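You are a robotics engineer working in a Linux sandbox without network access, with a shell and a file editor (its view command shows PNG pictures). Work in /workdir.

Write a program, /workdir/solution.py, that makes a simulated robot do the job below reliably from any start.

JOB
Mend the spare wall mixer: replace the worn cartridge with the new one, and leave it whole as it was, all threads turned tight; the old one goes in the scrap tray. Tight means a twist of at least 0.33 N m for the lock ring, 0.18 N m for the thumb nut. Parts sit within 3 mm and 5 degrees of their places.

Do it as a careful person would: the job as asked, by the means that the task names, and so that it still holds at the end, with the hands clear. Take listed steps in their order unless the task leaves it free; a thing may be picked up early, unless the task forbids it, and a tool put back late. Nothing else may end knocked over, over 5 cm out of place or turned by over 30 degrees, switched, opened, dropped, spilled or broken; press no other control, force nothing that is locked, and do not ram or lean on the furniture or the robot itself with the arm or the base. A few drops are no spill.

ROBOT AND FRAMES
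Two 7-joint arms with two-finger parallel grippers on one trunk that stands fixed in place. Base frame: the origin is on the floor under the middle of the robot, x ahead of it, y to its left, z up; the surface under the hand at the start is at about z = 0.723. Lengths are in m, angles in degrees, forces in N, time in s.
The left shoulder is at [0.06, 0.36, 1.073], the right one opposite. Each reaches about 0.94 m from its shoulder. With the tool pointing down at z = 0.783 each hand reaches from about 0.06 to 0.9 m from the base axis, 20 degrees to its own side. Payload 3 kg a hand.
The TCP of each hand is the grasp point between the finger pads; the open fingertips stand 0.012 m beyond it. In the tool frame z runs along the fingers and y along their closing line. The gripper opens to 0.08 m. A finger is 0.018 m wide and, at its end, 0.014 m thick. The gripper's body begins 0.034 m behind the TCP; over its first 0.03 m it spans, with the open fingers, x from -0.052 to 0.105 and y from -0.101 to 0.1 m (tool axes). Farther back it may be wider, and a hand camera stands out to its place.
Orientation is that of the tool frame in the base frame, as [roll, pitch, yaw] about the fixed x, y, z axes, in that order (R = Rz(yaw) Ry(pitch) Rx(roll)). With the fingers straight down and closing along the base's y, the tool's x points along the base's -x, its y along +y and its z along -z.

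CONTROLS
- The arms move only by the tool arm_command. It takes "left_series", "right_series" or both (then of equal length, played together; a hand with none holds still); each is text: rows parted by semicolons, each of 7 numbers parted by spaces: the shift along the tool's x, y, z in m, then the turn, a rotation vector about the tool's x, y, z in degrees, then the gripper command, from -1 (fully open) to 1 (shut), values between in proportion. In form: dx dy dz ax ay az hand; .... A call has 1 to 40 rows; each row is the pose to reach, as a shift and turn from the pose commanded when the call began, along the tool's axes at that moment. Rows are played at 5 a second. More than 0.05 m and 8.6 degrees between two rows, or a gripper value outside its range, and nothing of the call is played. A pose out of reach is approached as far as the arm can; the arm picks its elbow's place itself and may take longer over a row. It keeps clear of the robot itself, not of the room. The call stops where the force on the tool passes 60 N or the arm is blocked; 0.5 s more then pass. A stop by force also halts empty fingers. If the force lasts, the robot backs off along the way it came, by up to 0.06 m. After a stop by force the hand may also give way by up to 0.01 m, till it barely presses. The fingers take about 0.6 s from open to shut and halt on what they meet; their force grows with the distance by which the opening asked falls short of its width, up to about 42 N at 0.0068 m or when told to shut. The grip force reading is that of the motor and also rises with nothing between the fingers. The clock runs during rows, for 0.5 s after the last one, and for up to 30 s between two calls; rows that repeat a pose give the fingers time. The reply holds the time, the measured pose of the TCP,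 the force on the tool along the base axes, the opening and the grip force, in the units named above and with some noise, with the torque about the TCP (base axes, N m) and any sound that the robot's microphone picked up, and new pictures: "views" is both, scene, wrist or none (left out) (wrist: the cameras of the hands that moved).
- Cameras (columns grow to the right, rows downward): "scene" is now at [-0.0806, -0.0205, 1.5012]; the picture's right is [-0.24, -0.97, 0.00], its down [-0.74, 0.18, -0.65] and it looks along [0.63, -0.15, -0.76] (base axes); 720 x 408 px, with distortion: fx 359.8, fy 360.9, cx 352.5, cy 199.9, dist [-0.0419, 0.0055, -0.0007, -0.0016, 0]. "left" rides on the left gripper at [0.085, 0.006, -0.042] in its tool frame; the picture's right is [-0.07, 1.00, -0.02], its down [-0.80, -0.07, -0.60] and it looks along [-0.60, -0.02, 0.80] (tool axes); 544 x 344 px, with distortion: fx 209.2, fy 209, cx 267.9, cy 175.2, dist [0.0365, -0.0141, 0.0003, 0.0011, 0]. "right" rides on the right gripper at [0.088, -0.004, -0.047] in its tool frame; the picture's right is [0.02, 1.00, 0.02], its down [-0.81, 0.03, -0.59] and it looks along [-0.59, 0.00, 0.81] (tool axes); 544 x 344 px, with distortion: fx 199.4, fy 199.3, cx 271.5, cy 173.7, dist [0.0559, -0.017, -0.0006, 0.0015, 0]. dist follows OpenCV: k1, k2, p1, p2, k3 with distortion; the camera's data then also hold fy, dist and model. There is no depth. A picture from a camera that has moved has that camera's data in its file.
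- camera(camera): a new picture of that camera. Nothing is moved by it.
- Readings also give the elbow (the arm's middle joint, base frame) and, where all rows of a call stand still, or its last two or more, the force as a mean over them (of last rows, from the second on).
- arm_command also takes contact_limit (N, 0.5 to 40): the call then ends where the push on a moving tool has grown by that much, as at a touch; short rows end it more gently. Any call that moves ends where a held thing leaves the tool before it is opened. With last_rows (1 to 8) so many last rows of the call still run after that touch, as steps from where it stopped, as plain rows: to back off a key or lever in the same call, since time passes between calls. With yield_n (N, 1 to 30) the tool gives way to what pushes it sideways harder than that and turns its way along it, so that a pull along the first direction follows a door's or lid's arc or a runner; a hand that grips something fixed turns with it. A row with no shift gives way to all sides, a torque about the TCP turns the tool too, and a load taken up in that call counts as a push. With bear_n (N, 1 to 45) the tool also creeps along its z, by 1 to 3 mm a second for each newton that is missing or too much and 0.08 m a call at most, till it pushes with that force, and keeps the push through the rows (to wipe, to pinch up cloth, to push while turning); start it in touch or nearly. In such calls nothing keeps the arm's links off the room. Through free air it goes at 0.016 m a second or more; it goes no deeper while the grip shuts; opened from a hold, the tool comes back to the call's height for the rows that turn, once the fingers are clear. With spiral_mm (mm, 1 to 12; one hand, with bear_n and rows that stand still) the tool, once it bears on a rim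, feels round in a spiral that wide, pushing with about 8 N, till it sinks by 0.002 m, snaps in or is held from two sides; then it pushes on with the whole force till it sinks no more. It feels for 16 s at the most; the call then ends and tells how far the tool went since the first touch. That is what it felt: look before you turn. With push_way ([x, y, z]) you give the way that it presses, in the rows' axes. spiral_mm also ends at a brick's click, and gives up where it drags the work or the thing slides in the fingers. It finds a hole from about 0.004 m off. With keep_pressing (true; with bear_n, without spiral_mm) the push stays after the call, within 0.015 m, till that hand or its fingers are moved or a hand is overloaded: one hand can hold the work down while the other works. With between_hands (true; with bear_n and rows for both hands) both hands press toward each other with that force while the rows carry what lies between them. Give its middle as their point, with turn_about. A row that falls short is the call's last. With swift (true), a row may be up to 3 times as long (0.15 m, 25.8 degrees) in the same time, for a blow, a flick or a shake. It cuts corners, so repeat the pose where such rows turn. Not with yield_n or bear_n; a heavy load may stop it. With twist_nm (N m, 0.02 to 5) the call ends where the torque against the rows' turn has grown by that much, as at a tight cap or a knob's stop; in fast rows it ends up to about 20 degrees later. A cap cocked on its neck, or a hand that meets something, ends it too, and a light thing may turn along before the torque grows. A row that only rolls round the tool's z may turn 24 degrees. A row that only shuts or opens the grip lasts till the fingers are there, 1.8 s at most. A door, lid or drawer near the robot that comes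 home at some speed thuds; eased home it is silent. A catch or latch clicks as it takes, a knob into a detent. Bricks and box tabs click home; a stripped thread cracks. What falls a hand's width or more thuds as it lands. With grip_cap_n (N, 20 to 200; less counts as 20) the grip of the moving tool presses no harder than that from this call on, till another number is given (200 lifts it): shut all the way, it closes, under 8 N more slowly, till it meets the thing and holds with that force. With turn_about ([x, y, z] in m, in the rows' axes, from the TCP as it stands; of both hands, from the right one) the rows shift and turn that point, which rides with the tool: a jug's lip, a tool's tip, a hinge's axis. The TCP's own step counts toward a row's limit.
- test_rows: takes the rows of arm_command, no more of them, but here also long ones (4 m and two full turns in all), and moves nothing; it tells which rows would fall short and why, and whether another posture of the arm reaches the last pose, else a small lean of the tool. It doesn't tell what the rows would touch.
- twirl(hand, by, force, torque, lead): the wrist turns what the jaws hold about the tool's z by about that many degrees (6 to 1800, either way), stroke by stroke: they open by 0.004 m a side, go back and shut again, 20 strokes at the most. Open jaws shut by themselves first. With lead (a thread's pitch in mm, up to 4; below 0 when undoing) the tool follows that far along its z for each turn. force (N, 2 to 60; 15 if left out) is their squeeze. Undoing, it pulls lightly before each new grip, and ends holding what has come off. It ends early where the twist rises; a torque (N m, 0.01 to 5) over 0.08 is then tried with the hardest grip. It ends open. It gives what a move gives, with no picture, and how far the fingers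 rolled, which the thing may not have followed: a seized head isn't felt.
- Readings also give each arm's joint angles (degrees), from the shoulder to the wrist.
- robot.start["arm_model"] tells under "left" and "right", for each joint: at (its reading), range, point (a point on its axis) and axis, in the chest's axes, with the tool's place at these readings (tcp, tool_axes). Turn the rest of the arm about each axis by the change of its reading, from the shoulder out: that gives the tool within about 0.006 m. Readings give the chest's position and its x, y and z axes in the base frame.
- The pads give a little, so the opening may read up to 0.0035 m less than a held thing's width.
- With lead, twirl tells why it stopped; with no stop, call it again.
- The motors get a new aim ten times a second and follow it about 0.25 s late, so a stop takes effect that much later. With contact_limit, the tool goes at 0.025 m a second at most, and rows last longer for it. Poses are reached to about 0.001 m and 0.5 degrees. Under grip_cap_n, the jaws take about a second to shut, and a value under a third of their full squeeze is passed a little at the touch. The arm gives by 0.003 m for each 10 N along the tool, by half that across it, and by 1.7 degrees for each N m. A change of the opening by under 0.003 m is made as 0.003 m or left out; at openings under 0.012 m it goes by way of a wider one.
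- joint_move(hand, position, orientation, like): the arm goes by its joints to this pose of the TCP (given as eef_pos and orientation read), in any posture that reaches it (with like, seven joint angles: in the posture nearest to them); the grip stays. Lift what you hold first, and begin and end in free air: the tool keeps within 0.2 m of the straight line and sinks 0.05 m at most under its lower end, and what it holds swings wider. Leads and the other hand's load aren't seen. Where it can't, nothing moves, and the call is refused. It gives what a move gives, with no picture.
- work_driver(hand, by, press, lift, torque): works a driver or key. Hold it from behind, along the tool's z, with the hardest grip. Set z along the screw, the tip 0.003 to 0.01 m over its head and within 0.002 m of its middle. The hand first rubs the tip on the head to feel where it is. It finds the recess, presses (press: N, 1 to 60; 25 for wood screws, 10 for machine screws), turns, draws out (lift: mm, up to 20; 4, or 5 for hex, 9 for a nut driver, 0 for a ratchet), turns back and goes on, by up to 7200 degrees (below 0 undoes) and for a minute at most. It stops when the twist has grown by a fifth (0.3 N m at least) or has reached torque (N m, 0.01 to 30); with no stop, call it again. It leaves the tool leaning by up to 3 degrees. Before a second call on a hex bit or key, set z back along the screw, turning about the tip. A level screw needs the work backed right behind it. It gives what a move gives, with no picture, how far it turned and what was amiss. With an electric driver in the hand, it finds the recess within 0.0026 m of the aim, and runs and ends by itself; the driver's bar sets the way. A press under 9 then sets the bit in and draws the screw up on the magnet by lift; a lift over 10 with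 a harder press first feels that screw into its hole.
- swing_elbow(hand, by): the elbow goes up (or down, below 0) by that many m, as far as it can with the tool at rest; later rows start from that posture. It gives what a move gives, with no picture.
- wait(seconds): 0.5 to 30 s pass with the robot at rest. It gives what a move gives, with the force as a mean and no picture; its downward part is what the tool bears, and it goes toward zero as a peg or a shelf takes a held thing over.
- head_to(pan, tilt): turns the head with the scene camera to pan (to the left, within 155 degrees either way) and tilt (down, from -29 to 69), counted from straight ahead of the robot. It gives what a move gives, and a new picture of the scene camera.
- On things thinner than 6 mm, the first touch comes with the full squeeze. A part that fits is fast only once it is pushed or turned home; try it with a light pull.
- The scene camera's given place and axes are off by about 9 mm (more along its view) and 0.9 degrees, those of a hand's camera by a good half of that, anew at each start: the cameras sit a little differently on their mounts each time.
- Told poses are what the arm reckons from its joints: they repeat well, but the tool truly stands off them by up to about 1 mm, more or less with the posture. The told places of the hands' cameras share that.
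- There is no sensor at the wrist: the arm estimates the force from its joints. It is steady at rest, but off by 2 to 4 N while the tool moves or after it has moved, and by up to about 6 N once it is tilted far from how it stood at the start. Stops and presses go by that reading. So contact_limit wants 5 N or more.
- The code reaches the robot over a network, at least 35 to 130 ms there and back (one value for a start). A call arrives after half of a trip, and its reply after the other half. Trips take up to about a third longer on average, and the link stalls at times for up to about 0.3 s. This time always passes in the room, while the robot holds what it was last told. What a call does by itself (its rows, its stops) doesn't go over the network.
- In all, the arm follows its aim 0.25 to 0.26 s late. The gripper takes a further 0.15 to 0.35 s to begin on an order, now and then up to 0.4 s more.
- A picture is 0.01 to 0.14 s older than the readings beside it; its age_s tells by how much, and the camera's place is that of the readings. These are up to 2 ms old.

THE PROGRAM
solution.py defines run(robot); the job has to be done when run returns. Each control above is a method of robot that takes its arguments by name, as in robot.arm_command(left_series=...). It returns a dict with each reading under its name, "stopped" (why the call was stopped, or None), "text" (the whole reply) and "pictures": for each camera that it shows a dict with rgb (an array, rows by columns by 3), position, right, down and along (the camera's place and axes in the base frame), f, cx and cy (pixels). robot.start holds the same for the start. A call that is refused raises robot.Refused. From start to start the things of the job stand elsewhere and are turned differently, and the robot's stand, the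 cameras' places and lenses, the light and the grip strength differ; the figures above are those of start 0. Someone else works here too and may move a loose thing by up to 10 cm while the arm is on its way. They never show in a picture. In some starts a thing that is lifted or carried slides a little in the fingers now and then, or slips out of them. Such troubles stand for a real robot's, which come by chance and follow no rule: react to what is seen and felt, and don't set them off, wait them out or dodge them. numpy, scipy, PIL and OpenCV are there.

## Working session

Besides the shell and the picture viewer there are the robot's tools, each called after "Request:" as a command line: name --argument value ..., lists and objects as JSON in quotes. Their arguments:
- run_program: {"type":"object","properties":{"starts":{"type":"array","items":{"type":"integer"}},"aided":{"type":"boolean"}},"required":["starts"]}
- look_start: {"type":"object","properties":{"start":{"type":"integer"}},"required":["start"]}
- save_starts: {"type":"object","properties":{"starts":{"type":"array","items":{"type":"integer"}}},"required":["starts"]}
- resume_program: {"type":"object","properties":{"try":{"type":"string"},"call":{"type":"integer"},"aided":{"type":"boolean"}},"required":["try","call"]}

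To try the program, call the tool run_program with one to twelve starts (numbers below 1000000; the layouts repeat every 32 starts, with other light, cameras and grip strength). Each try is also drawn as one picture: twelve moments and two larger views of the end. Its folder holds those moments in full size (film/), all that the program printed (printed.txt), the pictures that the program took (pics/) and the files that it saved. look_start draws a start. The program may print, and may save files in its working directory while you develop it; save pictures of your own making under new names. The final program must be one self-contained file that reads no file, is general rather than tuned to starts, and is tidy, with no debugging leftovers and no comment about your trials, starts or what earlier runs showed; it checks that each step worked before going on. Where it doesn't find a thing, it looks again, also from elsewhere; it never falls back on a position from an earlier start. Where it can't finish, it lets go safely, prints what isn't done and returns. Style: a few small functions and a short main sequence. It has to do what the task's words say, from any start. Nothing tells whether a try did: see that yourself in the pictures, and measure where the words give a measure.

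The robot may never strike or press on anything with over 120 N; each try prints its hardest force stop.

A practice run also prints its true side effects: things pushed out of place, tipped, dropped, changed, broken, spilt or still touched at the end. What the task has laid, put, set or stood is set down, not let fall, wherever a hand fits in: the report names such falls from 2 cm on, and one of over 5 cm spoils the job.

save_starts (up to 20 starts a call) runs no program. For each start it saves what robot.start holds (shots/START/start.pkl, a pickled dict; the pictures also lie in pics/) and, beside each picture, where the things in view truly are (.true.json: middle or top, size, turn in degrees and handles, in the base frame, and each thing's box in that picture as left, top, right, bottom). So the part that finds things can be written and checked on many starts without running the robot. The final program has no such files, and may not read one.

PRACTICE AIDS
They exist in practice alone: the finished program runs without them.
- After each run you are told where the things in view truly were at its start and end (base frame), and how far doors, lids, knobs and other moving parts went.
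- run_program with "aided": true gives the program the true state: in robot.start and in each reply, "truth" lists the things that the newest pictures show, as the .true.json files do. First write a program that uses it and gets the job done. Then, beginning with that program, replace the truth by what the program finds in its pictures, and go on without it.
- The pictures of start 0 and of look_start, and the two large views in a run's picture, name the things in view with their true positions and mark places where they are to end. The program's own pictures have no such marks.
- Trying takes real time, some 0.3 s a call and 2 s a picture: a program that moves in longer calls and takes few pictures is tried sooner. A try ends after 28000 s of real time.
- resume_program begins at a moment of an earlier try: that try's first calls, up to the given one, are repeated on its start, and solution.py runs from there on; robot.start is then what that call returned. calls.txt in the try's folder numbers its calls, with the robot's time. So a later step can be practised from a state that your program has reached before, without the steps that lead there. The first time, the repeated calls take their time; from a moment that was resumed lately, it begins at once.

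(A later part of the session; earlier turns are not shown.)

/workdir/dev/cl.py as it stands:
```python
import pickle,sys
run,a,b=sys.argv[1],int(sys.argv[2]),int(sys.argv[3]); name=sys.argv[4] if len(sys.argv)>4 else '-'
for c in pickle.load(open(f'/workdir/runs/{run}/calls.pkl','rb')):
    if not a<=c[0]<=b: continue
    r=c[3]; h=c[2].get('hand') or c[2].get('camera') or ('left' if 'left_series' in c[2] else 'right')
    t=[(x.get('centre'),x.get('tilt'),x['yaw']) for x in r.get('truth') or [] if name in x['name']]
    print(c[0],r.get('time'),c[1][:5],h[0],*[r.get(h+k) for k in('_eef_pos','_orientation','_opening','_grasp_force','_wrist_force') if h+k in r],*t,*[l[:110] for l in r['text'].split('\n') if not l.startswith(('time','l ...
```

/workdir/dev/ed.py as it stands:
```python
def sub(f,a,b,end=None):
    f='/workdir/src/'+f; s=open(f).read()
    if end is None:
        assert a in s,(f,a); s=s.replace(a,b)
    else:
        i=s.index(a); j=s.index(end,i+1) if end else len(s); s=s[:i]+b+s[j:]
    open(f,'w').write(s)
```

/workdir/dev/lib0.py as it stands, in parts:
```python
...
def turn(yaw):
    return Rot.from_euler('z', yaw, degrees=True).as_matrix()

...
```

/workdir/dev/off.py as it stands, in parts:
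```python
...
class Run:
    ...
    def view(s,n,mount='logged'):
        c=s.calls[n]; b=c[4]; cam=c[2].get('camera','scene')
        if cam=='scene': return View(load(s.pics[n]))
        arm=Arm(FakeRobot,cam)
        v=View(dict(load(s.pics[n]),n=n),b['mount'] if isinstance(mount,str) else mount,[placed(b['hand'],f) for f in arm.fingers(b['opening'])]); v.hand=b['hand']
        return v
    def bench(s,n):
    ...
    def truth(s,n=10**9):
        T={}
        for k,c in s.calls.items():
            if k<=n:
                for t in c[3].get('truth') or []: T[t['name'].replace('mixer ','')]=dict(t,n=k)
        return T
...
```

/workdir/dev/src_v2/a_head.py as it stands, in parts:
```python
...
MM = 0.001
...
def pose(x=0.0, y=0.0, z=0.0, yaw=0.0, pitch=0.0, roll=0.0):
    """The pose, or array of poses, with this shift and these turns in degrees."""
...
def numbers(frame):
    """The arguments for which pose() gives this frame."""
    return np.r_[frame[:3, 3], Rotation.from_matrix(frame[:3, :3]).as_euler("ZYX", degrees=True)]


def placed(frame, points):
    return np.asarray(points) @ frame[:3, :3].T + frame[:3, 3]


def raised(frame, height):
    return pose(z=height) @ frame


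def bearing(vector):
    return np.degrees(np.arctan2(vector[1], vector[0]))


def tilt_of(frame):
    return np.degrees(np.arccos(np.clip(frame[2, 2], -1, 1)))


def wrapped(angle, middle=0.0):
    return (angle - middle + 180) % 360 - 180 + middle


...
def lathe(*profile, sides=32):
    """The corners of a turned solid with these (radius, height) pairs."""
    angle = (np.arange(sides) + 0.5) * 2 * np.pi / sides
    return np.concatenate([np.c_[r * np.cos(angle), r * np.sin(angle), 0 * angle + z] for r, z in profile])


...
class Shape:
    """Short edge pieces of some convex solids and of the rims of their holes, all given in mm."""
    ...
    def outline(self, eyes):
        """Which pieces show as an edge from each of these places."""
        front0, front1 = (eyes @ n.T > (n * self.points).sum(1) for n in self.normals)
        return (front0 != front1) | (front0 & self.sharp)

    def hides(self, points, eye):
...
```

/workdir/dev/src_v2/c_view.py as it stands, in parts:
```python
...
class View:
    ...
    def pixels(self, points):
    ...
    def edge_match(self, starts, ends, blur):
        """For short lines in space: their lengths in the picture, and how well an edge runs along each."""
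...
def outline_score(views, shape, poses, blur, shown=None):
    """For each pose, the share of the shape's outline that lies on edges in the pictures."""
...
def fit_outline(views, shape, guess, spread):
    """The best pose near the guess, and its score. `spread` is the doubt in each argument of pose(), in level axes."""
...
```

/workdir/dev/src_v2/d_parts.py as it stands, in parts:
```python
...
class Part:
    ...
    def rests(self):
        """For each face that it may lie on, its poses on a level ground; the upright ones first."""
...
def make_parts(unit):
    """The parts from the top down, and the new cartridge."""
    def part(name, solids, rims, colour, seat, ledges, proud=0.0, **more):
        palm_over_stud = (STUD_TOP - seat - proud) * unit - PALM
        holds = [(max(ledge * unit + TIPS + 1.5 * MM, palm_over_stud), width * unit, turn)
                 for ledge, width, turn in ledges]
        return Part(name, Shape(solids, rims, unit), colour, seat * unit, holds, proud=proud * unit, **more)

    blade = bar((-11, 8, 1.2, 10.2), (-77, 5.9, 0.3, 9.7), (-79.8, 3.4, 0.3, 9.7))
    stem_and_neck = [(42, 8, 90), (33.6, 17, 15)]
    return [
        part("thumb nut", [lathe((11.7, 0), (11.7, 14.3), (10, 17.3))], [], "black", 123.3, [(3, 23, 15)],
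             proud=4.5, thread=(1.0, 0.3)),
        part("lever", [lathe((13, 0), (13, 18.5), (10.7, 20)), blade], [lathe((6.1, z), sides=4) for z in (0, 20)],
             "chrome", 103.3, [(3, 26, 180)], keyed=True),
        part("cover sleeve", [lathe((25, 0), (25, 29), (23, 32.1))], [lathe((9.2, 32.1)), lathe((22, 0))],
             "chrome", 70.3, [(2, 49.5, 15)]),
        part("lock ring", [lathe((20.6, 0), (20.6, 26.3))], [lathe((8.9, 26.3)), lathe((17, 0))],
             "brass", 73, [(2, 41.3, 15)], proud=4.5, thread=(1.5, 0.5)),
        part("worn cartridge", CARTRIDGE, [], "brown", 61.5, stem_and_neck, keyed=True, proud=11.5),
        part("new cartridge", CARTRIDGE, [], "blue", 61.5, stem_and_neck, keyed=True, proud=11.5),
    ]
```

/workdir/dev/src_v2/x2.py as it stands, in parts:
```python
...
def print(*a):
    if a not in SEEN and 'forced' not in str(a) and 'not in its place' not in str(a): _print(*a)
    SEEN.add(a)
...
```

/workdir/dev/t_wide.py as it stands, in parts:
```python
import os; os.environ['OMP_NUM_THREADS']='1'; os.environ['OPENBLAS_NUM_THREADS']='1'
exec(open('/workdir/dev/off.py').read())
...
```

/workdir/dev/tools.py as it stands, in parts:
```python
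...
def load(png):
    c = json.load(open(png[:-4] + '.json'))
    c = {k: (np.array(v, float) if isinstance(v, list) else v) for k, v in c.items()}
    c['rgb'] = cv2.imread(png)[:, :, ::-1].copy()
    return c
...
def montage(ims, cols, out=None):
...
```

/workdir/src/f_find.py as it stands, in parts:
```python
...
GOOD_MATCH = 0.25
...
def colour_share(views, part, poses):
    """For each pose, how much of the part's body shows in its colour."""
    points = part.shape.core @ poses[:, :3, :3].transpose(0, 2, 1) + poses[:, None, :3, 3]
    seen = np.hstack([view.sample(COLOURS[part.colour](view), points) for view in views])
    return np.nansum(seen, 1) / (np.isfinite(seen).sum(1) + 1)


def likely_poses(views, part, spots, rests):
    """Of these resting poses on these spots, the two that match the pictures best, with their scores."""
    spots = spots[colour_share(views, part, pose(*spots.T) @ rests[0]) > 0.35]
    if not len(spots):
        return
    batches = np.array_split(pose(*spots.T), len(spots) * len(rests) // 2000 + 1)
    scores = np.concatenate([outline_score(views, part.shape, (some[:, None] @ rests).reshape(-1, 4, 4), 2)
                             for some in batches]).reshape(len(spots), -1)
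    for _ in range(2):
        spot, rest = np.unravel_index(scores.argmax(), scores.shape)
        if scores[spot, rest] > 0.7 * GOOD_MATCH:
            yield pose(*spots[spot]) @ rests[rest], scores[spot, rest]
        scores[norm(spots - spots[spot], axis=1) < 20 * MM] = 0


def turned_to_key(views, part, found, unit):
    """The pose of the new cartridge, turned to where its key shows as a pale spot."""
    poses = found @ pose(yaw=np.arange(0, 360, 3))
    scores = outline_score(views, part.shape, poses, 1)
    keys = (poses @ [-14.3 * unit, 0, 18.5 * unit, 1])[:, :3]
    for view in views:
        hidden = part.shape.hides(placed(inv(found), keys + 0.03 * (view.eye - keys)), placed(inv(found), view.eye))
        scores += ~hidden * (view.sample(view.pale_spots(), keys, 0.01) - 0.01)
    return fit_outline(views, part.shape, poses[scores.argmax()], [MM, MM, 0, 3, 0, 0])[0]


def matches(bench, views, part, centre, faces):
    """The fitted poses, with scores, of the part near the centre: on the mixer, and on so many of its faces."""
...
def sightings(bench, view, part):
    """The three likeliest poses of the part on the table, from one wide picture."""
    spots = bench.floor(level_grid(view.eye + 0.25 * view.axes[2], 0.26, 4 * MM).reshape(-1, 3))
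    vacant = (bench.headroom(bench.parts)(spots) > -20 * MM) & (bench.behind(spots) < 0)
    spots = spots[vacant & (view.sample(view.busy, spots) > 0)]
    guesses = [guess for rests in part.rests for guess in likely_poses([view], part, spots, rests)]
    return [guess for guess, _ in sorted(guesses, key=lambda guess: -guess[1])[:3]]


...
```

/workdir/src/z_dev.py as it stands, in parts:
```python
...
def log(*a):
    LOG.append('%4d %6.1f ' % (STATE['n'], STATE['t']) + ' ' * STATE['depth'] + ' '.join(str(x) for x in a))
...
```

View /workdir/dev/m1.png

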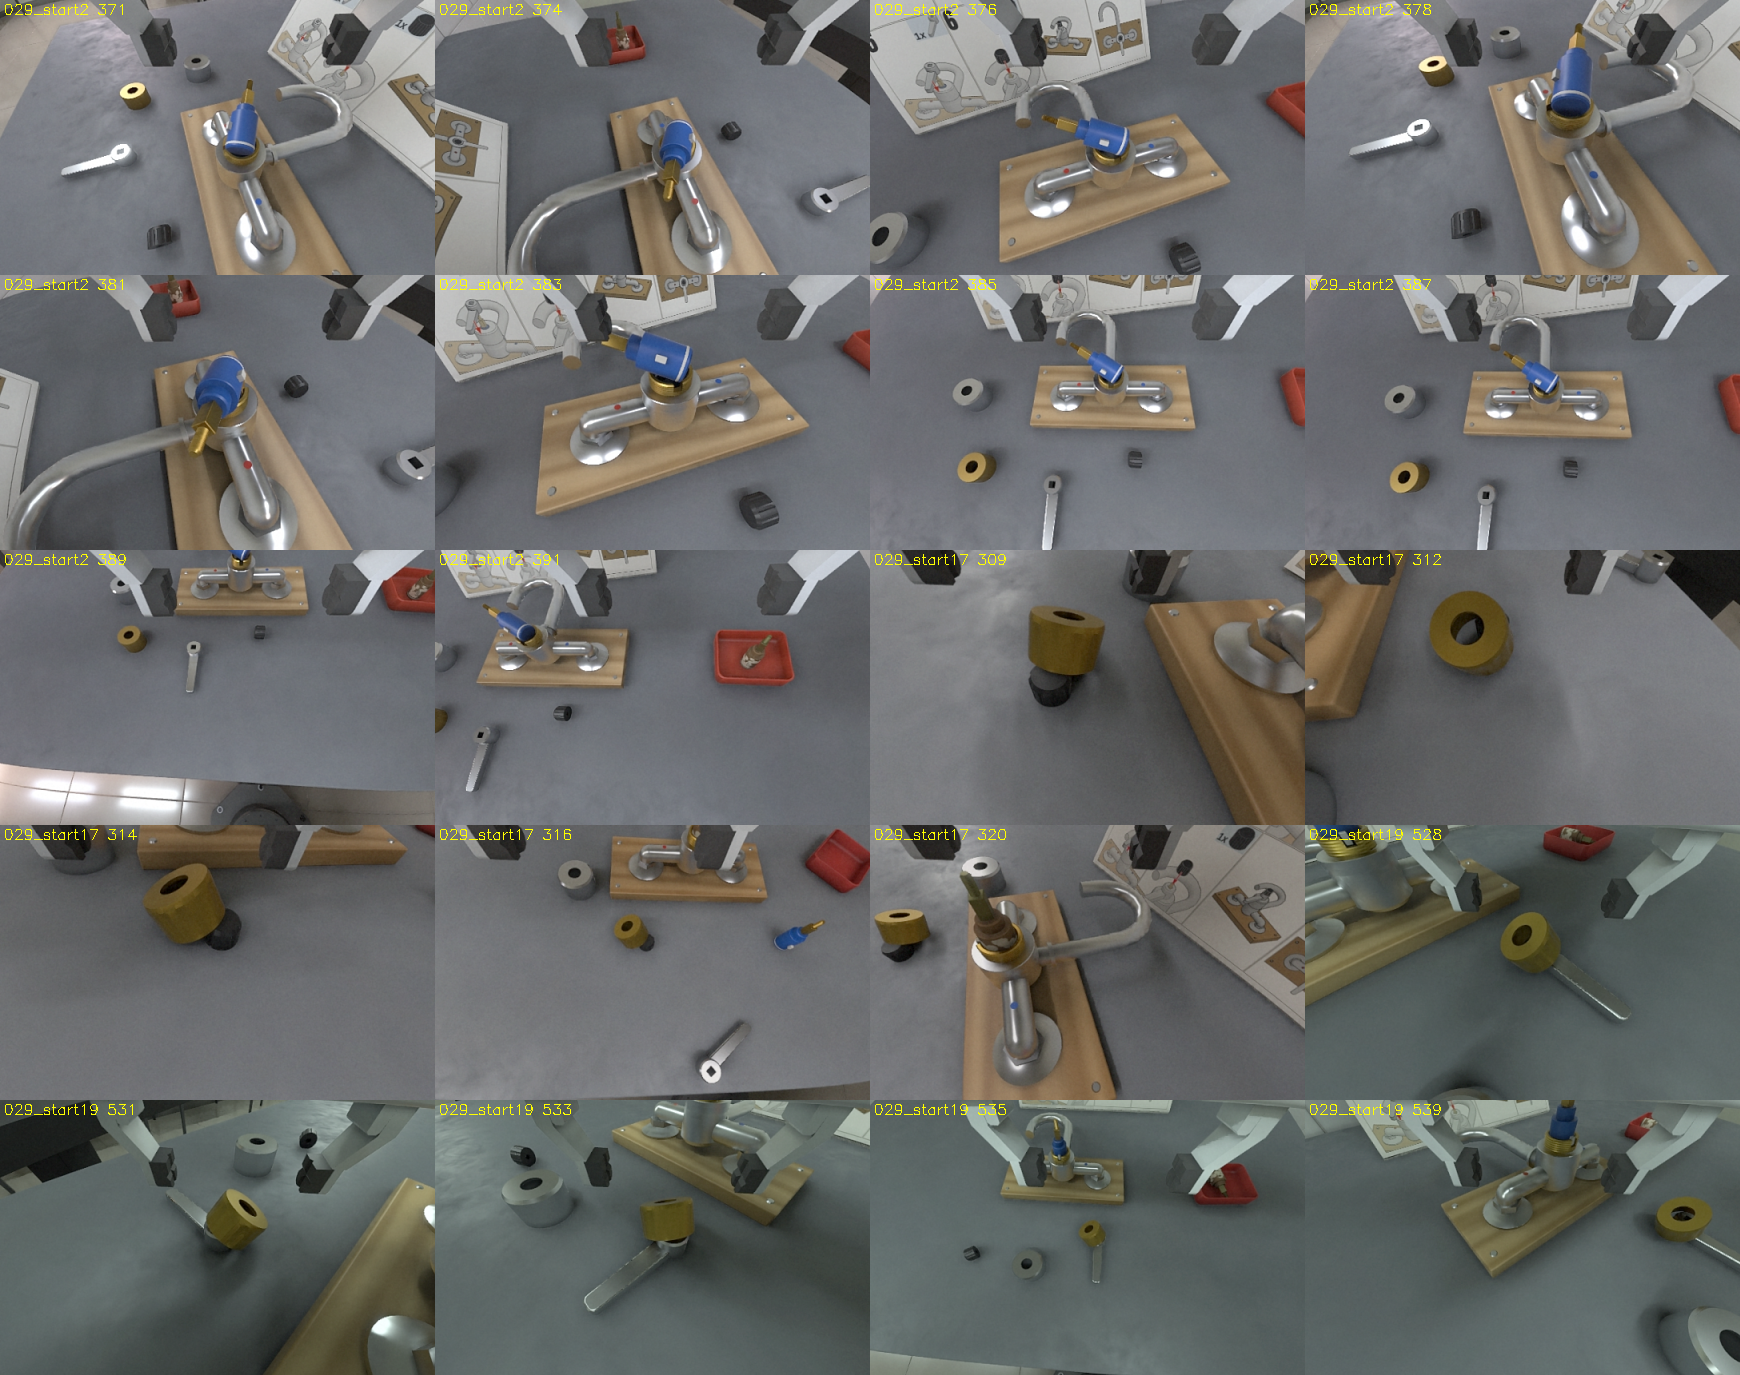

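```bash
cd /workdir/dev && grep -h "MEASURED thumb nut" ../runs/02[89]*/log.txt -H | grep -v "tilt [0-4] *(\|tilt [0-4] *$" | sed 's/.*runs.//; s/.log.txt//; s/measure -> MEASURED thumb nut//; s/  */ /g' | cut -c1-150
cat > t_n.py <<'EOF'
from off import *
ims=[]
for r,n in [('029_start0',752),('029_start0',1244),('029_start19',112),('029_start2',119),('029_start24',725),('029_start0',1269)]:
    R=Run(r); ks=[k for k in sorted(R.pics) if k<=n][-3:]; t=R.truth(n)['thumb nut']
    for k in ks:
        v=R.view(k); u=v.pixels(np.array(t['centre']))
        im=cv2.getRectSubPix(v.rgb,(64,64),tuple(map(float,u)))[::-1,::-1]
        im=cv2.resize(im,None,fx=4,fy=4,interpolation=cv2.INTER_CUBIC).clip(0,255); im=(255*(im/140).clip(0,1)**.7).astype(np.uint8)
        cv2.putText(im,f'{r} {k}',(3,13),0,.45,(255,255,0),1); ims.append(im)
montage(ims,6,'m1.png')
EOF
python3 t_n.py
```

```text
029_start0: 752 1377.4 [-162.9 -21.1 12. 108.2 90. 0. ] tilt 90 TRUE@752 [-165.2 -13.5 -1.5] yaw 107 tilt 89 
029_start0:1244 2385.8 [-196.6 -15.4 11.7 11. 90. 0. ] tilt 90 TRUE@1244 [-188.1 -13.4 -0.6] yaw -168 tilt 86 
029_start0:1269 2422.6 [-189.8 -2.8 11.3 -79.7 85.3 -0. ] tilt 85 TRUE@1269 [-188.3 -11.4 -0.6] yaw -169 tilt 86 
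029_start1: 794 1602.9 [-107.8 -16. 19.5 -168.3 0. -180. ] tilt 180 TRUE@768 [-108. -16.7 -0.3] yaw 178 tilt 180 
029_start1: 841 1692.1 [-108. -15.9 19.6 -168.3 0. -180. ] tilt 180 TRUE@768 [-108. -16.7 -0.3] yaw 178 tilt 180 
029_start1: 888 1781.9 [-108. -16.1 19.6 -168.3 0. -180. ] tilt 180 TRUE@768 [-108. -16.7 -0.3] yaw 178 tilt 180 
029_start1: 935 1871.1 [-108. -16. 19.5 -168.3 0. -180. ] tilt 180 TRUE@768 [-108. -16.7 -0.3] yaw 178 tilt 180 
029_start1: 983 1960.3 [-108.1 -16.1 19.7 -168.3 0. -180. ] tilt 180 TRUE@768 [-108. -16.7 -0.3] yaw 178 tilt 180 
029_start1:1030 2049.0 [-108. -16.2 19.5 -168.3 0. -180. ] tilt 180 TRUE@768 [-108. -16.7 -0.3] yaw 178 tilt 180 
029_start19: 112 264.5 [-178.4 144.2 12.1 122.3 90. 0. ] tilt 90 TRUE@112 [-184.3 152.5 -1.6] yaw 31 tilt 86 
029_start2: 119 299.9 [-101.5 -45.6 11.2 89.4 90. 0. ] tilt 90 TRUE@119 [-101.7 -37.3 -6.5] yaw 86 tilt 88 
029_start2: 590 1215.7 [-101.7 -45.9 11.3 89.5 90. 0. ] tilt 90 TRUE@590 [-101.7 -37.3 -6.5] yaw 86 tilt 88 
029_start24: 725 1521.3 [ -86.1 46. 11.2 -104.6 90. 0. ] tilt 90 TRUE@725 [-88.3 37.8 -6. ] yaw -110 tilt 88 
029_start24: 744 1548.5 [ -85.8 45.8 11.4 -107.5 90. 0. ] tilt 90 TRUE@744 [-88.3 37.8 -6. ] yaw -110 tilt 88 
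029_start24: 765 1578.8 [ -85.4 45.7 11.3 -107.9 90. 0. ] tilt 90 TRUE@765 [-88.3 37.8 -6. ] yaw -110 tilt 88 
029_start24: 786 1609.0 [ -85.8 45.8 11.2 -107.7 90. 0. ] tilt 90 TRUE@786 [-88.3 37.8 -6. ] yaw -110 tilt 88 
029_start24: 805 1637.3 [ -85.7 45.8 11. -107.3 90. 0. ] tilt 90 TRUE@805 [-88.3 37.8 -6. ] yaw -110 tilt 88 
029_start24: 824 1665.5 [ -85.7 45.8 10.9 -107.2 90. 0. ] tilt 90 TRUE@824 [-88.3 37.8 -6. ] yaw -110 tilt 88 
029_start24: 845 1695.2 [ -85.5 45.8 11.1 -107.4 90. 0. ] tilt 90 TRUE@845 [-88.3 37.8 -6. ] yaw -110 tilt 88 
029_start24: 864 1723.1 [ -85.8 45.8 11.2 -107.8 90. 0. ] tilt 90 TRUE@864 [-88.3 37.8 -6. ] yaw -110 tilt 88 
029_start24: 883 1751.5 [ -85.6 45.7 11.2 -107.4 90. 0. ] tilt 90 TRUE@883 [-88.3 37.8 -6. ] yaw -110 tilt 88 
029_start24: 902 1779.9 [ -85.8 45.7 11.2 -107.7 90. 0. ] tilt 90 TRUE@902 [-88.3 37.8 -6. ] yaw -110 tilt 88 
029_start24: 921 1807.6 [ -85.8 45.7 11.1 -107.5 90. 0. ] tilt 90 TRUE@921 [-88.3 37.8 -6. ] yaw -110 tilt 88 
```

View /workdir/dev/m1.png

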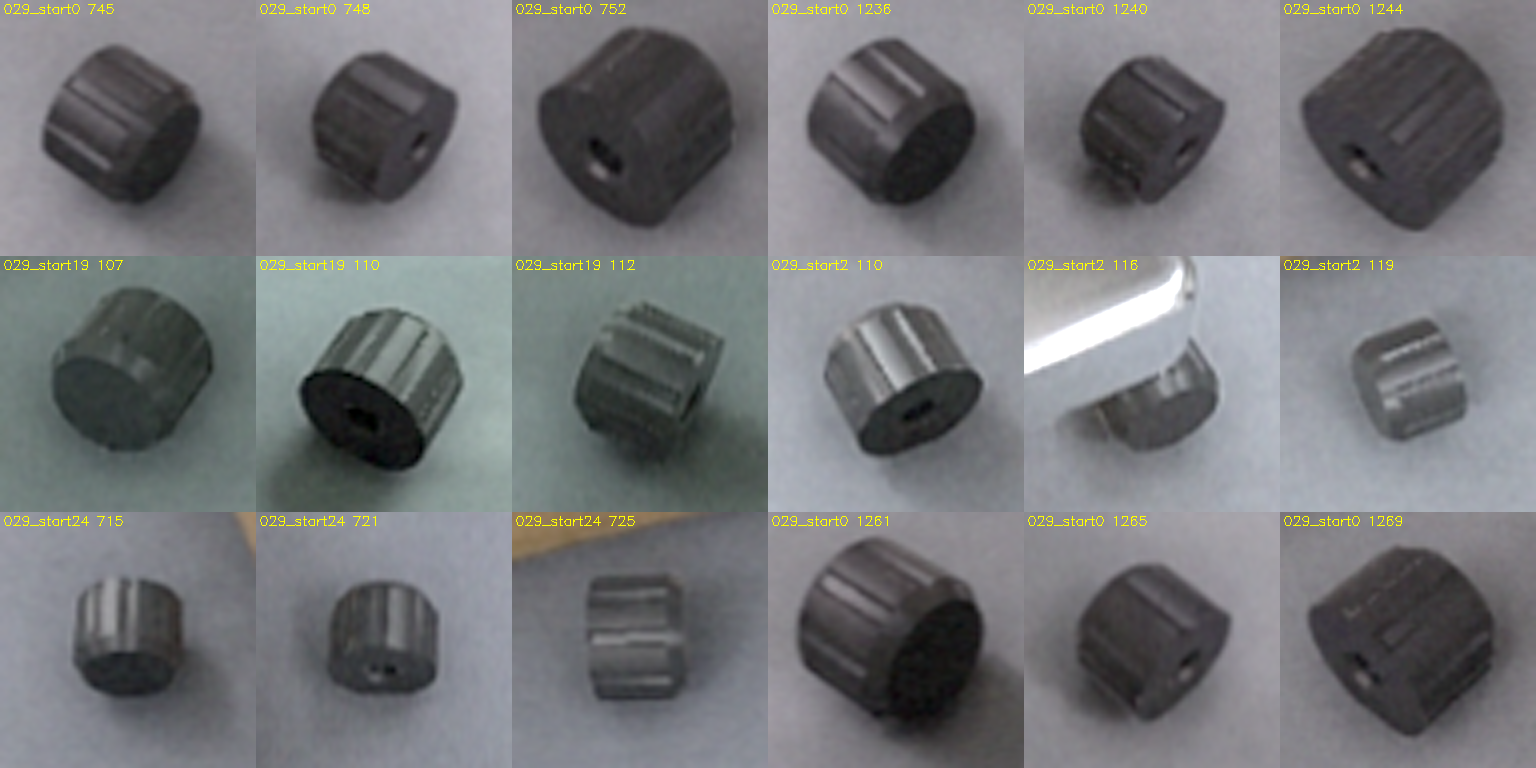

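```bash
cd /workdir/dev && cat > t_n2.py <<'EOF'
from off import *
for r,n in [('029_start0',752),('029_start0',1244),('029_start0',1269),('029_start19',112),('029_start2',119),('029_start2',590),('029_start24',725),('029_start24',744),('029_start1',794),('029_start0',1338),('029_start0',1364)]:
    R=Run(r); ks=[k for k in sorted(R.pics) if k<=n][-3:]; views=[R.view(k) for k in ks]; b=R.bench(n+1); p=b.parts[0]
    mid=pose(*p.middle); print(r,n,'tilt %.0f'%tilt_of(p.pose), 'axis %.0f'%bearing((inv(b.mixer)@p.pose)[:,2]))
    body=lathe((11.7, 0), (11.7, 14.3), (10, 17.3))
    for nm,sh in [('old',p.shape),('hole',Shape([body],[lathe((2.9,0),sides=12)],b.unit)),('hole3',Shape([body],[lathe((2.9,0),sides=12)]*3,b.unit)),('ch9',Shape([lathe((11.7, 0), (11.7, 14.3), (9.3, 17.3))],[lathe((2.9,0),sides=12)]*3,b.unit))]:
        if 45<tilt_of(p.pose)<135: G=[mid@pose(yaw=y)@inv(mid)@p.pose for y in (0,90,180,270)]
        else: G=[p.pose,mid@pose(pitch=180)@inv(mid)@p.pose]
        print('   ',nm,np.array([fit_outline(views,sh,g,[MM,MM,.6*MM,6,0,0])[1] for g in G])*100)
EOF
python3 t_n2.py
```

```text
029_start0 752 tilt 90 axis 108
    old [46.98 31.59 70.94 31.98]
    hole [45.29 31.29 66.83 31.79]
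    hole3 [42.19 30.92 60.88 31.61]
    ch9 [38.05 31.52 58.06 32.94]
029_start0 1244 tilt 90 axis 11
    old [37.72 44.71 35.75 63.52]
    hole [37.08 42.84 35.22 62.22]
    hole3 [34.45 39.56 34.23 60.18]
    ch9 [32.17 32.78 35.89 54.91]
029_start0 1269 tilt 85 axis -80
    old [77.63 32.53 48.44 32.29]
    hole [73.73 33.27 46.49 32.14]
    hole3 [67.4  34.53 42.75 31.55]
    ch9 [58.2  33.44 30.14 29.01]
029_start19 112 tilt 90 axis 122
    old [63.19 35.05 43.6  33.36]
    hole [61.98 33.77 41.54 30.45]
    hole3 [60.41 31.92 37.99 27.31]
    ch9 [52.07 30.06 37.57 28.13]
029_start2 119 tilt 90 axis 89
    old [61.28 42.24 39.87 41.27]
    hole [59.77 40.41 37.14 38.95]
    hole3 [57.69 37.6  33.49 34.7 ]
    ch9 [47.91 35.5  29.8  30.65]
029_start2 590 tilt 90 axis 89
    old [70.89 35.48 41.82 38.79]
    hole [69.37 34.91 39.27 37.75]
    hole3 [67.64 33.46 35.01 36.32]
    ch9 [56.44 34.72 38.22 34.53]
029_start24 725 tilt 90 axis -105
    old [68.24 29.2  47.51 30.12]
    hole [65.77 28.47 45.39 30.17]
    hole3 [61.95 27.49 41.65 30.17]
    ch9 [51.53 25.77 29.97 28.56]
029_start24 744 tilt 90 axis -107
    old [64.8  32.77 45.74 30.07]
    hole [62.53 32.5  43.9  29.95]
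    hole3 [58.53 34.33 40.69 30.66]
    ch9 [49.63 32.12 28.85 32.12]
029_start1 794 tilt 180 axis 12
    old [67.22 49.03]
    hole [65.84 49.03]
    hole3 [65.77 49.03]
    ch9 [67.57 49.36]
029_start0 1338 tilt 0 axis 0
    old [80.68 61.49]
    hole [80.68 54.21]
    hole3 [80.68 44.02]
    ch9 [58.86 44.99]
029_start0 1364 tilt 0 axis 0
    old [79.06 69.78]
    hole [79.06 61.06]
    hole3 [79.06 48.93]
    ch9 [59.44 48.91]
```

```bash
cd /workdir/dev && grep -n -i "refus\|steps farther" ../runs/029_start0/calls.txt ../runs/029_start15/calls.txt | cut -c1-260 | head -4
cat > mkm.py <<'EOF'
# all close looks of logged runs: (run, call, part name, found?) 
import re,glob,pickle
C=[]
for d in sorted(glob.glob('/workdir/runs/02[6-9]_*')):
    last=None
    for l in open(d+'/log.txt'):
        m=re.match(r' *(\d+) +[\d.]+ +fit_outline -> ([a-z ]+) x3',l)
        if m: last=(int(m[1]),m[2])
        m=re.match(r' *(\d+) +[\d.]+ +measure -> (MEASURED|False)',l)
        if m and last and last[0]==int(m[1]): C.append((d.split('/')[-1],*last,m[2]!='False'))
pickle.dump(C,open('looks.pkl','wb')); print(len(C),sum(c[3] for c in C))
import collections; print(collections.Counter((c[2],c[3]) for c in C))
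EOF
python3 mkm.py
cat > t_l.py <<'EOF'
from off import *
for r,n,g in [('029_start17',314,(-123.7,103,0)),('029_start17',379,(-123.1,104.4,2)),('029_start19',533,(-134.2,-71.1,0)),('029_start19',593,(-130.6,-61.2,2.8))]:
    R=Run(r); ks=[k for k in sorted(R.pics) if k<=n][-3:]; views=[R.view(k) for k in ks]; b=R.bench(n+1); p=b.parts[3]
    G=b.mixer@pose(*np.array(g)*MM)
    for sp in ([2*MM,2*MM,2*MM,5,8,8],[3*MM,3*MM,5*MM,5,15,15],[4*MM,4*MM,6*MM,5,20,20]):
      for up in (0,8*MM):
        f,s=fit_outline(views,p.shape,raised(G,up),sp); f2,s2=fit_outline(views,p.shape,f,sp); print(r,n,sp[-1],up,'%.2f tilt %.0f'%(s,tilt_of(f)),'%.2f tilt %.0f'%(s2,tilt_of(f2)))
EOF
python3 t_l.py
```

```text
1642 918
Counter({('cover sleeve', False): 200, ('thumb nut', False): 183, ('worn cartridge', False): 182, ('lever', True): 169, ('lock ring', True): 168, ('new cartridge', True): 160, ('worn cartridge', True): 153, ('cover sleeve', True): 136, ('thumb nut', True): 132, ('lock ring', False): 117, ('new cartridge', False): 29, ('lever', False): 13})
029_start17 314 8 0 0.68 tilt 28 0.69 tilt 27
029_start17 314 8 0.008 0.69 tilt 27 0.69 tilt 27
029_start17 314 15 0 0.68 tilt 27 0.67 tilt 27
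029_start17 314 15 0.008 0.68 tilt 27 0.69 tilt 28
029_start17 314 20 0 0.67 tilt 28 0.68 tilt 27
029_start17 314 20 0.008 0.69 tilt 27 0.70 tilt 28
029_start17 379 8 0 0.74 tilt 27 0.74 tilt 27
029_start17 379 8 0.008 0.73 tilt 28 0.75 tilt 27
029_start17 379 15 0 0.73 tilt 28 0.75 tilt 28
029_start17 379 15 0.008 0.75 tilt 28 0.73 tilt 27
029_start17 379 20 0 0.74 tilt 27 0.74 tilt 28
029_start17 379 20 0.008 0.74 tilt 27 0.73 tilt 27
029_start19 533 8 0 0.19 tilt 14 0.19 tilt 11
029_start19 533 8 0.008 0.73 tilt 35 0.77 tilt 35
029_start19 533 15 0 0.75 tilt 35 0.74 tilt 35
029_start19 533 15 0.008 0.72 tilt 35 0.73 tilt 36
029_start19 533 20 0 0.72 tilt 36 0.72 tilt 35
029_start19 533 20 0.008 0.74 tilt 36 0.72 tilt 35
029_start19 593 8 0 0.75 tilt 36 0.77 tilt 36
029_start19 593 8 0.008 0.76 tilt 36 0.76 tilt 36
029_start19 593 15 0 0.76 tilt 36 0.76 tilt 36
029_start19 593 15 0.008 0.76 tilt 36 0.75 tilt 36
029_start19 593 20 0 0.76 tilt 36 0.76 tilt 36
029_start19 593 20 0.008 0.76 tilt 36 0.76 tilt 36
```

```bash
cd /workdir/dev && cat > e.py <<'EOF'
from ed import sub
sub('f_find.py','def likely_poses(','''def likely_poses(views, part, spots, rests, alike=45):
    """Of these resting poses on these spots, the best few with their scores. They differ in place or by this turn."""
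    spots = spots[colour_share(views, part, pose(*spots.T) @ rests[0]) > 0.35]
    if not len(spots):
        return
    batches = np.array_split(pose(*spots.T), len(spots) * len(rests) // 2000 + 1)
    scores = np.concatenate([outline_score(views, part.shape, (some[:, None] @ rests).reshape(-1, 4, 4), 2)
                             for some in batches]).reshape(len(spots), -1)
    turns, least = np.linspace(0, 360, len(rests), endpoint=False), 0.7 * max(GOOD_MATCH, scores.max())
    for _ in range(4):
        spot, rest = np.unravel_index(scores.argmax(), scores.shape)
        if scores[spot, rest] > least:
            yield pose(*spots[spot]) @ rests[rest], scores[spot, rest]
        scores[np.ix_(norm(spots - spots[spot], axis=1) < 20 * MM, abs(wrapped(turns - turns[rest])) <= alike)] = 0


''','def turned_to_key(')
sub('d_parts.py','(10, 17.3))], [], "black", 123.3, [(3, 23, 15)],\n             proud','(10, 17.3))], [lathe((2.9, 0), sides=12)],\n             "black", 123.3, [(3, 23, 15)], proud')
sub('f_find.py','likely_poses([view], part, spots, rests)]','likely_poses([view], part, spots, rests, 180)]')
EOF
python3 e.py
cat > t_m.py <<'EOF'
import os; os.environ['OMP_NUM_THREADS']=os.environ['OPENBLAS_NUM_THREADS']='1'
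from off import *
cv2.setNumThreads(1)
C=pickle.load(open('looks.pkl','rb')); half=int(sys.argv[1])
def balanced(views,shape,T):
    out=[]
    for v in views:
        eye=placed(inv(T),v.eye); m=shape.outline(eye)&~shape.hides(shape.points,eye)
        a,b=placed(T,shape.points[m]-shape.spans[m]/2),placed(T,shape.points[m]+shape.spans[m]/2)
        size,match=v.edge_match(a,b,0.7); l=(v.pixels(b)-v.pixels(a))@[1,1j]+1e-9; d=l/l.conj()
        w=size*np.where(np.isnan(match),0.3,1); s=size*np.nan_to_num(match)
        out.append([s.sum(),(s*d).sum(),w.sum(),(w*d).sum()])
    return np.array(out)
rng=np.random.default_rng(1); res=[]; R=None
C=[c for c in C if rng.random()<(0.3 if not c[3] else 0.2 if c[0]<'028' else 0.35)]
for r,n,name,ok in C[half::2]:
    if R is None or R.name!=r: R=Run(r)
    if n+1 not in R.calls: continue
    ks=[k for k in sorted(R.pics) if k<=n][-3:]; views=[R.view(k) for k in ks]; b=R.bench(n); p=[q for q in b.parts if q.name==name][0]
    t=R.truth(n).get(name); q=[q for q in R.bench(n+1).parts if q.name==name][0]
    L=[l for l in open(R.dir+'/log.txt') if l.split()[:1]==[str(n)] and ' x3 ' in l][-1]
    v=np.array(L.split('at [')[1].split(']')[0].split(),float); v[:3]*=MM; centre=placed(b.mixer@pose(*v),p.shape.middle)
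    t0=time.time(); cands=[]
    for f,s in matches(b,views,p,centre,None):
        f2,s2=fit_outline(views,p.shape,f,[3*MM,3*MM,4*MM,5,15,15*(abs(f[2,2])>0.5)])
        for k,(F,S) in enumerate([(f,s),(f2,s2)]): cands.append(dict(T=F,s=S,lean=k,col=colour_share(views,p,F[None])[0],bal=balanced(views,p.shape,F),c=placed(F,p.shape.points.min(0)/2+p.shape.points.max(0)/2),tilt=tilt_of(F),rel=numbers(inv(b.mixer)@F)))
    res.append((r,n,name,ok,t,cands,time.time()-t0)); pickle.dump(res,open(f'm{half}.pkl','wb'))
print('done',len(res))
EOF
(python3 -W ignore t_m.py 0 > /tmp/m0.log 2>&1 &); (python3 -W ignore t_m.py 1 > /tmp/m1.log 2>&1 &); sleep 5; cat /tmp/m0.log
```

```text
(no output)
```

```bash
cd /workdir && grep -n "take_off thumb nut\|!!" runs/029_start0/log.txt | head -12 | cut -c1-100; python3 dev/cl.py 029_start0 383 392 | cut -c1-330
```

```text
10:  41   55.9 take_off thumb nut
30:  83  219.0    !! set_down (forced)
31:  83  219.0   !! park (forced)
32:  83  219.0  !! take_off (forced)
34:  89  227.0 take_off thumb nut
138: 406  779.0 take_off thumb nut
240: 688 1274.3 take_off thumb nut
324: 853 1650.6    !! set_down (forced)
325: 853 1650.6   !! park (forced)
326: 853 1650.6  !! take_off (forced)
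427:1061 1995.6   !! insert (forced)
428:1061 1995.6  !! fit (forced)
383 None camer r
384 741.0 arm_c r [0.6161, -0.6087, 0.7821] [179.7, 0.3, -114.3] 0.0799 0.0 [-1.7, 1.3, 0.1]
385 None camer r
386 746.2 arm_c r [0.6154, -0.6085, 0.7809] [179.5, 0.2, 80.8] 0.0799 0.0 [-1.2, 1.5, -0.1]
387 747.2 arm_c r [0.6152, -0.6096, 0.7812] [-179.9, 0.1, 65.6] 0.0799 0.1 [-1.5, 1.4, -0.7]
388 None camer r
389 750.6 arm_c r [0.6154, -0.6086, 0.7806] [180.0, -0.2, 156.1] 0.0799 0.0 [-0.2, 2.4, -1.1]
390 None camer r
391 752.7 arm_c r [0.615, -0.6081, 0.8333] [180.0, -0.2, 156.1] 0.0799 0.0 [-0.7, 1.1, -1.4]
392 755.5 arm_c r [0.3602, -0.5195, 1.0792] [-179.9, 0.2, 179.8] 0.0799 0.1 [0.2, 2.0, -0.6]
```

```bash
cd /workdir && python3 dev/cl.py 029_start0 393 402 | cut -c1-330; python3 dev/cl.py 029_start0 678 683 | cut -c1-330; W=170 dev/lg 029_start0 385 402; python3 - <<'EOF'
import pickle
C={c[0]:c for c in pickle.load(open('/workdir/runs/029_start0/calls.pkl','rb'))}
for k in (399,400): print(C[k][3]['text'][:900]); print([v[-120:] for v in C[k][2].values() if isinstance(v,str)])
EOF
```

```text
393 761.3 arm_c l [0.3289, -0.2271, 0.9587] [180.0, -13.3, 175.0] 0.0796 0.0 [0.3, -0.5, -0.6]
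394 763.3 arm_c l [0.3199, -0.3291, 0.9419] [179.8, -14.8, 174.0] 0.0796 0.0 [0.7, -0.4, 0.3]
395 None camer l
396 765.6 arm_c l [0.2651, -0.2805, 0.9001] [179.9, -9.2, -178.5] 0.0796 0.0 [0.9, -0.1, -1.2] left hand out of reach, approached as far as the arm can: row 3 (row 3: the arm would meet the other arm; shor
397 768.6 arm_c l [0.2645, -0.28, 0.8529] [179.7, -9.2, -178.6] 0.0796 0.1 [0.0, -0.7, -0.9]
398 769.5 arm_c l [0.264, -0.2788, 0.8523] [179.7, -9.2, -178.6] 0.0796 0.1 [0.5, -0.8, -1.2] left hand out of reach, approached as far as the arm can: row 1 (row 1: the arm would meet the other arm; shor
399 None camer l
400 771.3 arm_c l [0.2567, -0.2724, 0.8508] [179.8, -8.2, 166.6] 0.0796 0.2 [0.3, 0.1, -0.6] left hand out of reach, approached as far as the arm can: row 3 (row 3: the arm would meet the other arm; shor
401 772.3 arm_c l [0.2564, -0.2726, 0.8508] [179.8, -8.2, 166.7] 0.0796 0.1 [0.4, 0.1, -0.6]
402 773.3 arm_c l [0.2565, -0.2726, 0.8482] [179.8, -8.2, 166.7] 0.0796 0.0 [0.4, -0.2, -0.3]
678 1260.7 arm_c l [0.2555, -0.2754, 0.8632] [-179.9, -4.0, -170.4] 0.0796 0.0 [1.5, -0.3, 0.5] left hand out of reach, approached as far as the arm can: row 4 (row 4: the arm would meet the other arm; shor
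679 1263.3 arm_c l [0.2551, -0.275, 0.8165] [180.0, -4.0, -170.5] 0.0796 0.1 [1.4, 0.3, 1.3]
680 1264.8 arm_c l [0.2314, -0.2548, 0.7879] [179.9, -0.2, -164.3] 0.0796 0.1 [1.3, -0.8, -0.1]
681 None camer l
682 1267.3 arm_c l [0.2309, -0.2551, 0.7872] [179.9, 0.1, 137.2] 0.0796 0.0 [0.4, 0.0, -0.3] left hand out of reach, approached as far as the arm can: row 9 (row 9: the arm would meet the robot's body; s
683 1268.3 arm_c l [0.2311, -0.2553, 0.7873] [179.9, 0.0, 137.2] 0.0796 0.1 [0.7, -0.4, -0.3]
 390 750.6 FIT thumb nut x3 0.22 at [40.6 -659.4 6.2 -178.9 89.1 -180. ] tilt 91 TRUE@390 [-73.1 0. 109.5] yaw 137 tilt 4 
 390 750.6 measure -> False 
 397 768.6 . {12} z 129.4 open 79.6 F [0.0, -0.7, -0.9] 
 402 773.3 . {6} z 124.7 open 79.6 F [0.4, -0.2, -0.3] 
taken
['left']
time: 771.3
left_eef_pos: [0.2567, -0.2724, 0.8508]
left_orientation: [179.8, -8.2, 166.6]
left_wrist_force: [0.3, 0.1, -0.6]
left_ft_torque: [0.12, 0.15, 0.03]
left_opening: 0.0796
left_grasp_force: 0.2
left_joint angles: [-93.1, -39.4, 161.8, 95.8, 23.1, 53.0, 43.7]
left_elbow: [0.1, 0.101, 1.2668]
left hand out of reach, approached as far as the arm can: row 3 (row 3: the arm would meet the other arm; short by 0.005 m and 7.0 degrees)
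right_eef_pos: [0.3599, -0.5198, 1.0795]
right_orientation: [180.0, 0.0, 179.7]
right_wrist_force: [-1.2, 1.7, 0.7]
right_ft_torque: [-0.01, -0.26, -0.01]
right_opening: 0.0799
right_grasp_force: 0.1
right_joint angles: [-3.4, -41.5, -22.2, 152.6, -15.7, 67.4, -13.9]
right_elbow: [-0.093, -0.3818, 1.36]
left joints allow a turn about the tool's z of: [250.0, 0.0]
chest position: [-0.0001, 0.0, 1.073]
chest axes: [[1.0, 0.0, 0.0], [0.0, 1.0, 0.0], [0.0, 0
['039 0.06906 0.02913 -13.39270 -2.99168 154.02180 -1.00000; 0.07374 0.07235 0.03051 -13.48907 -2.41486 161.39656 -1.00000']
```

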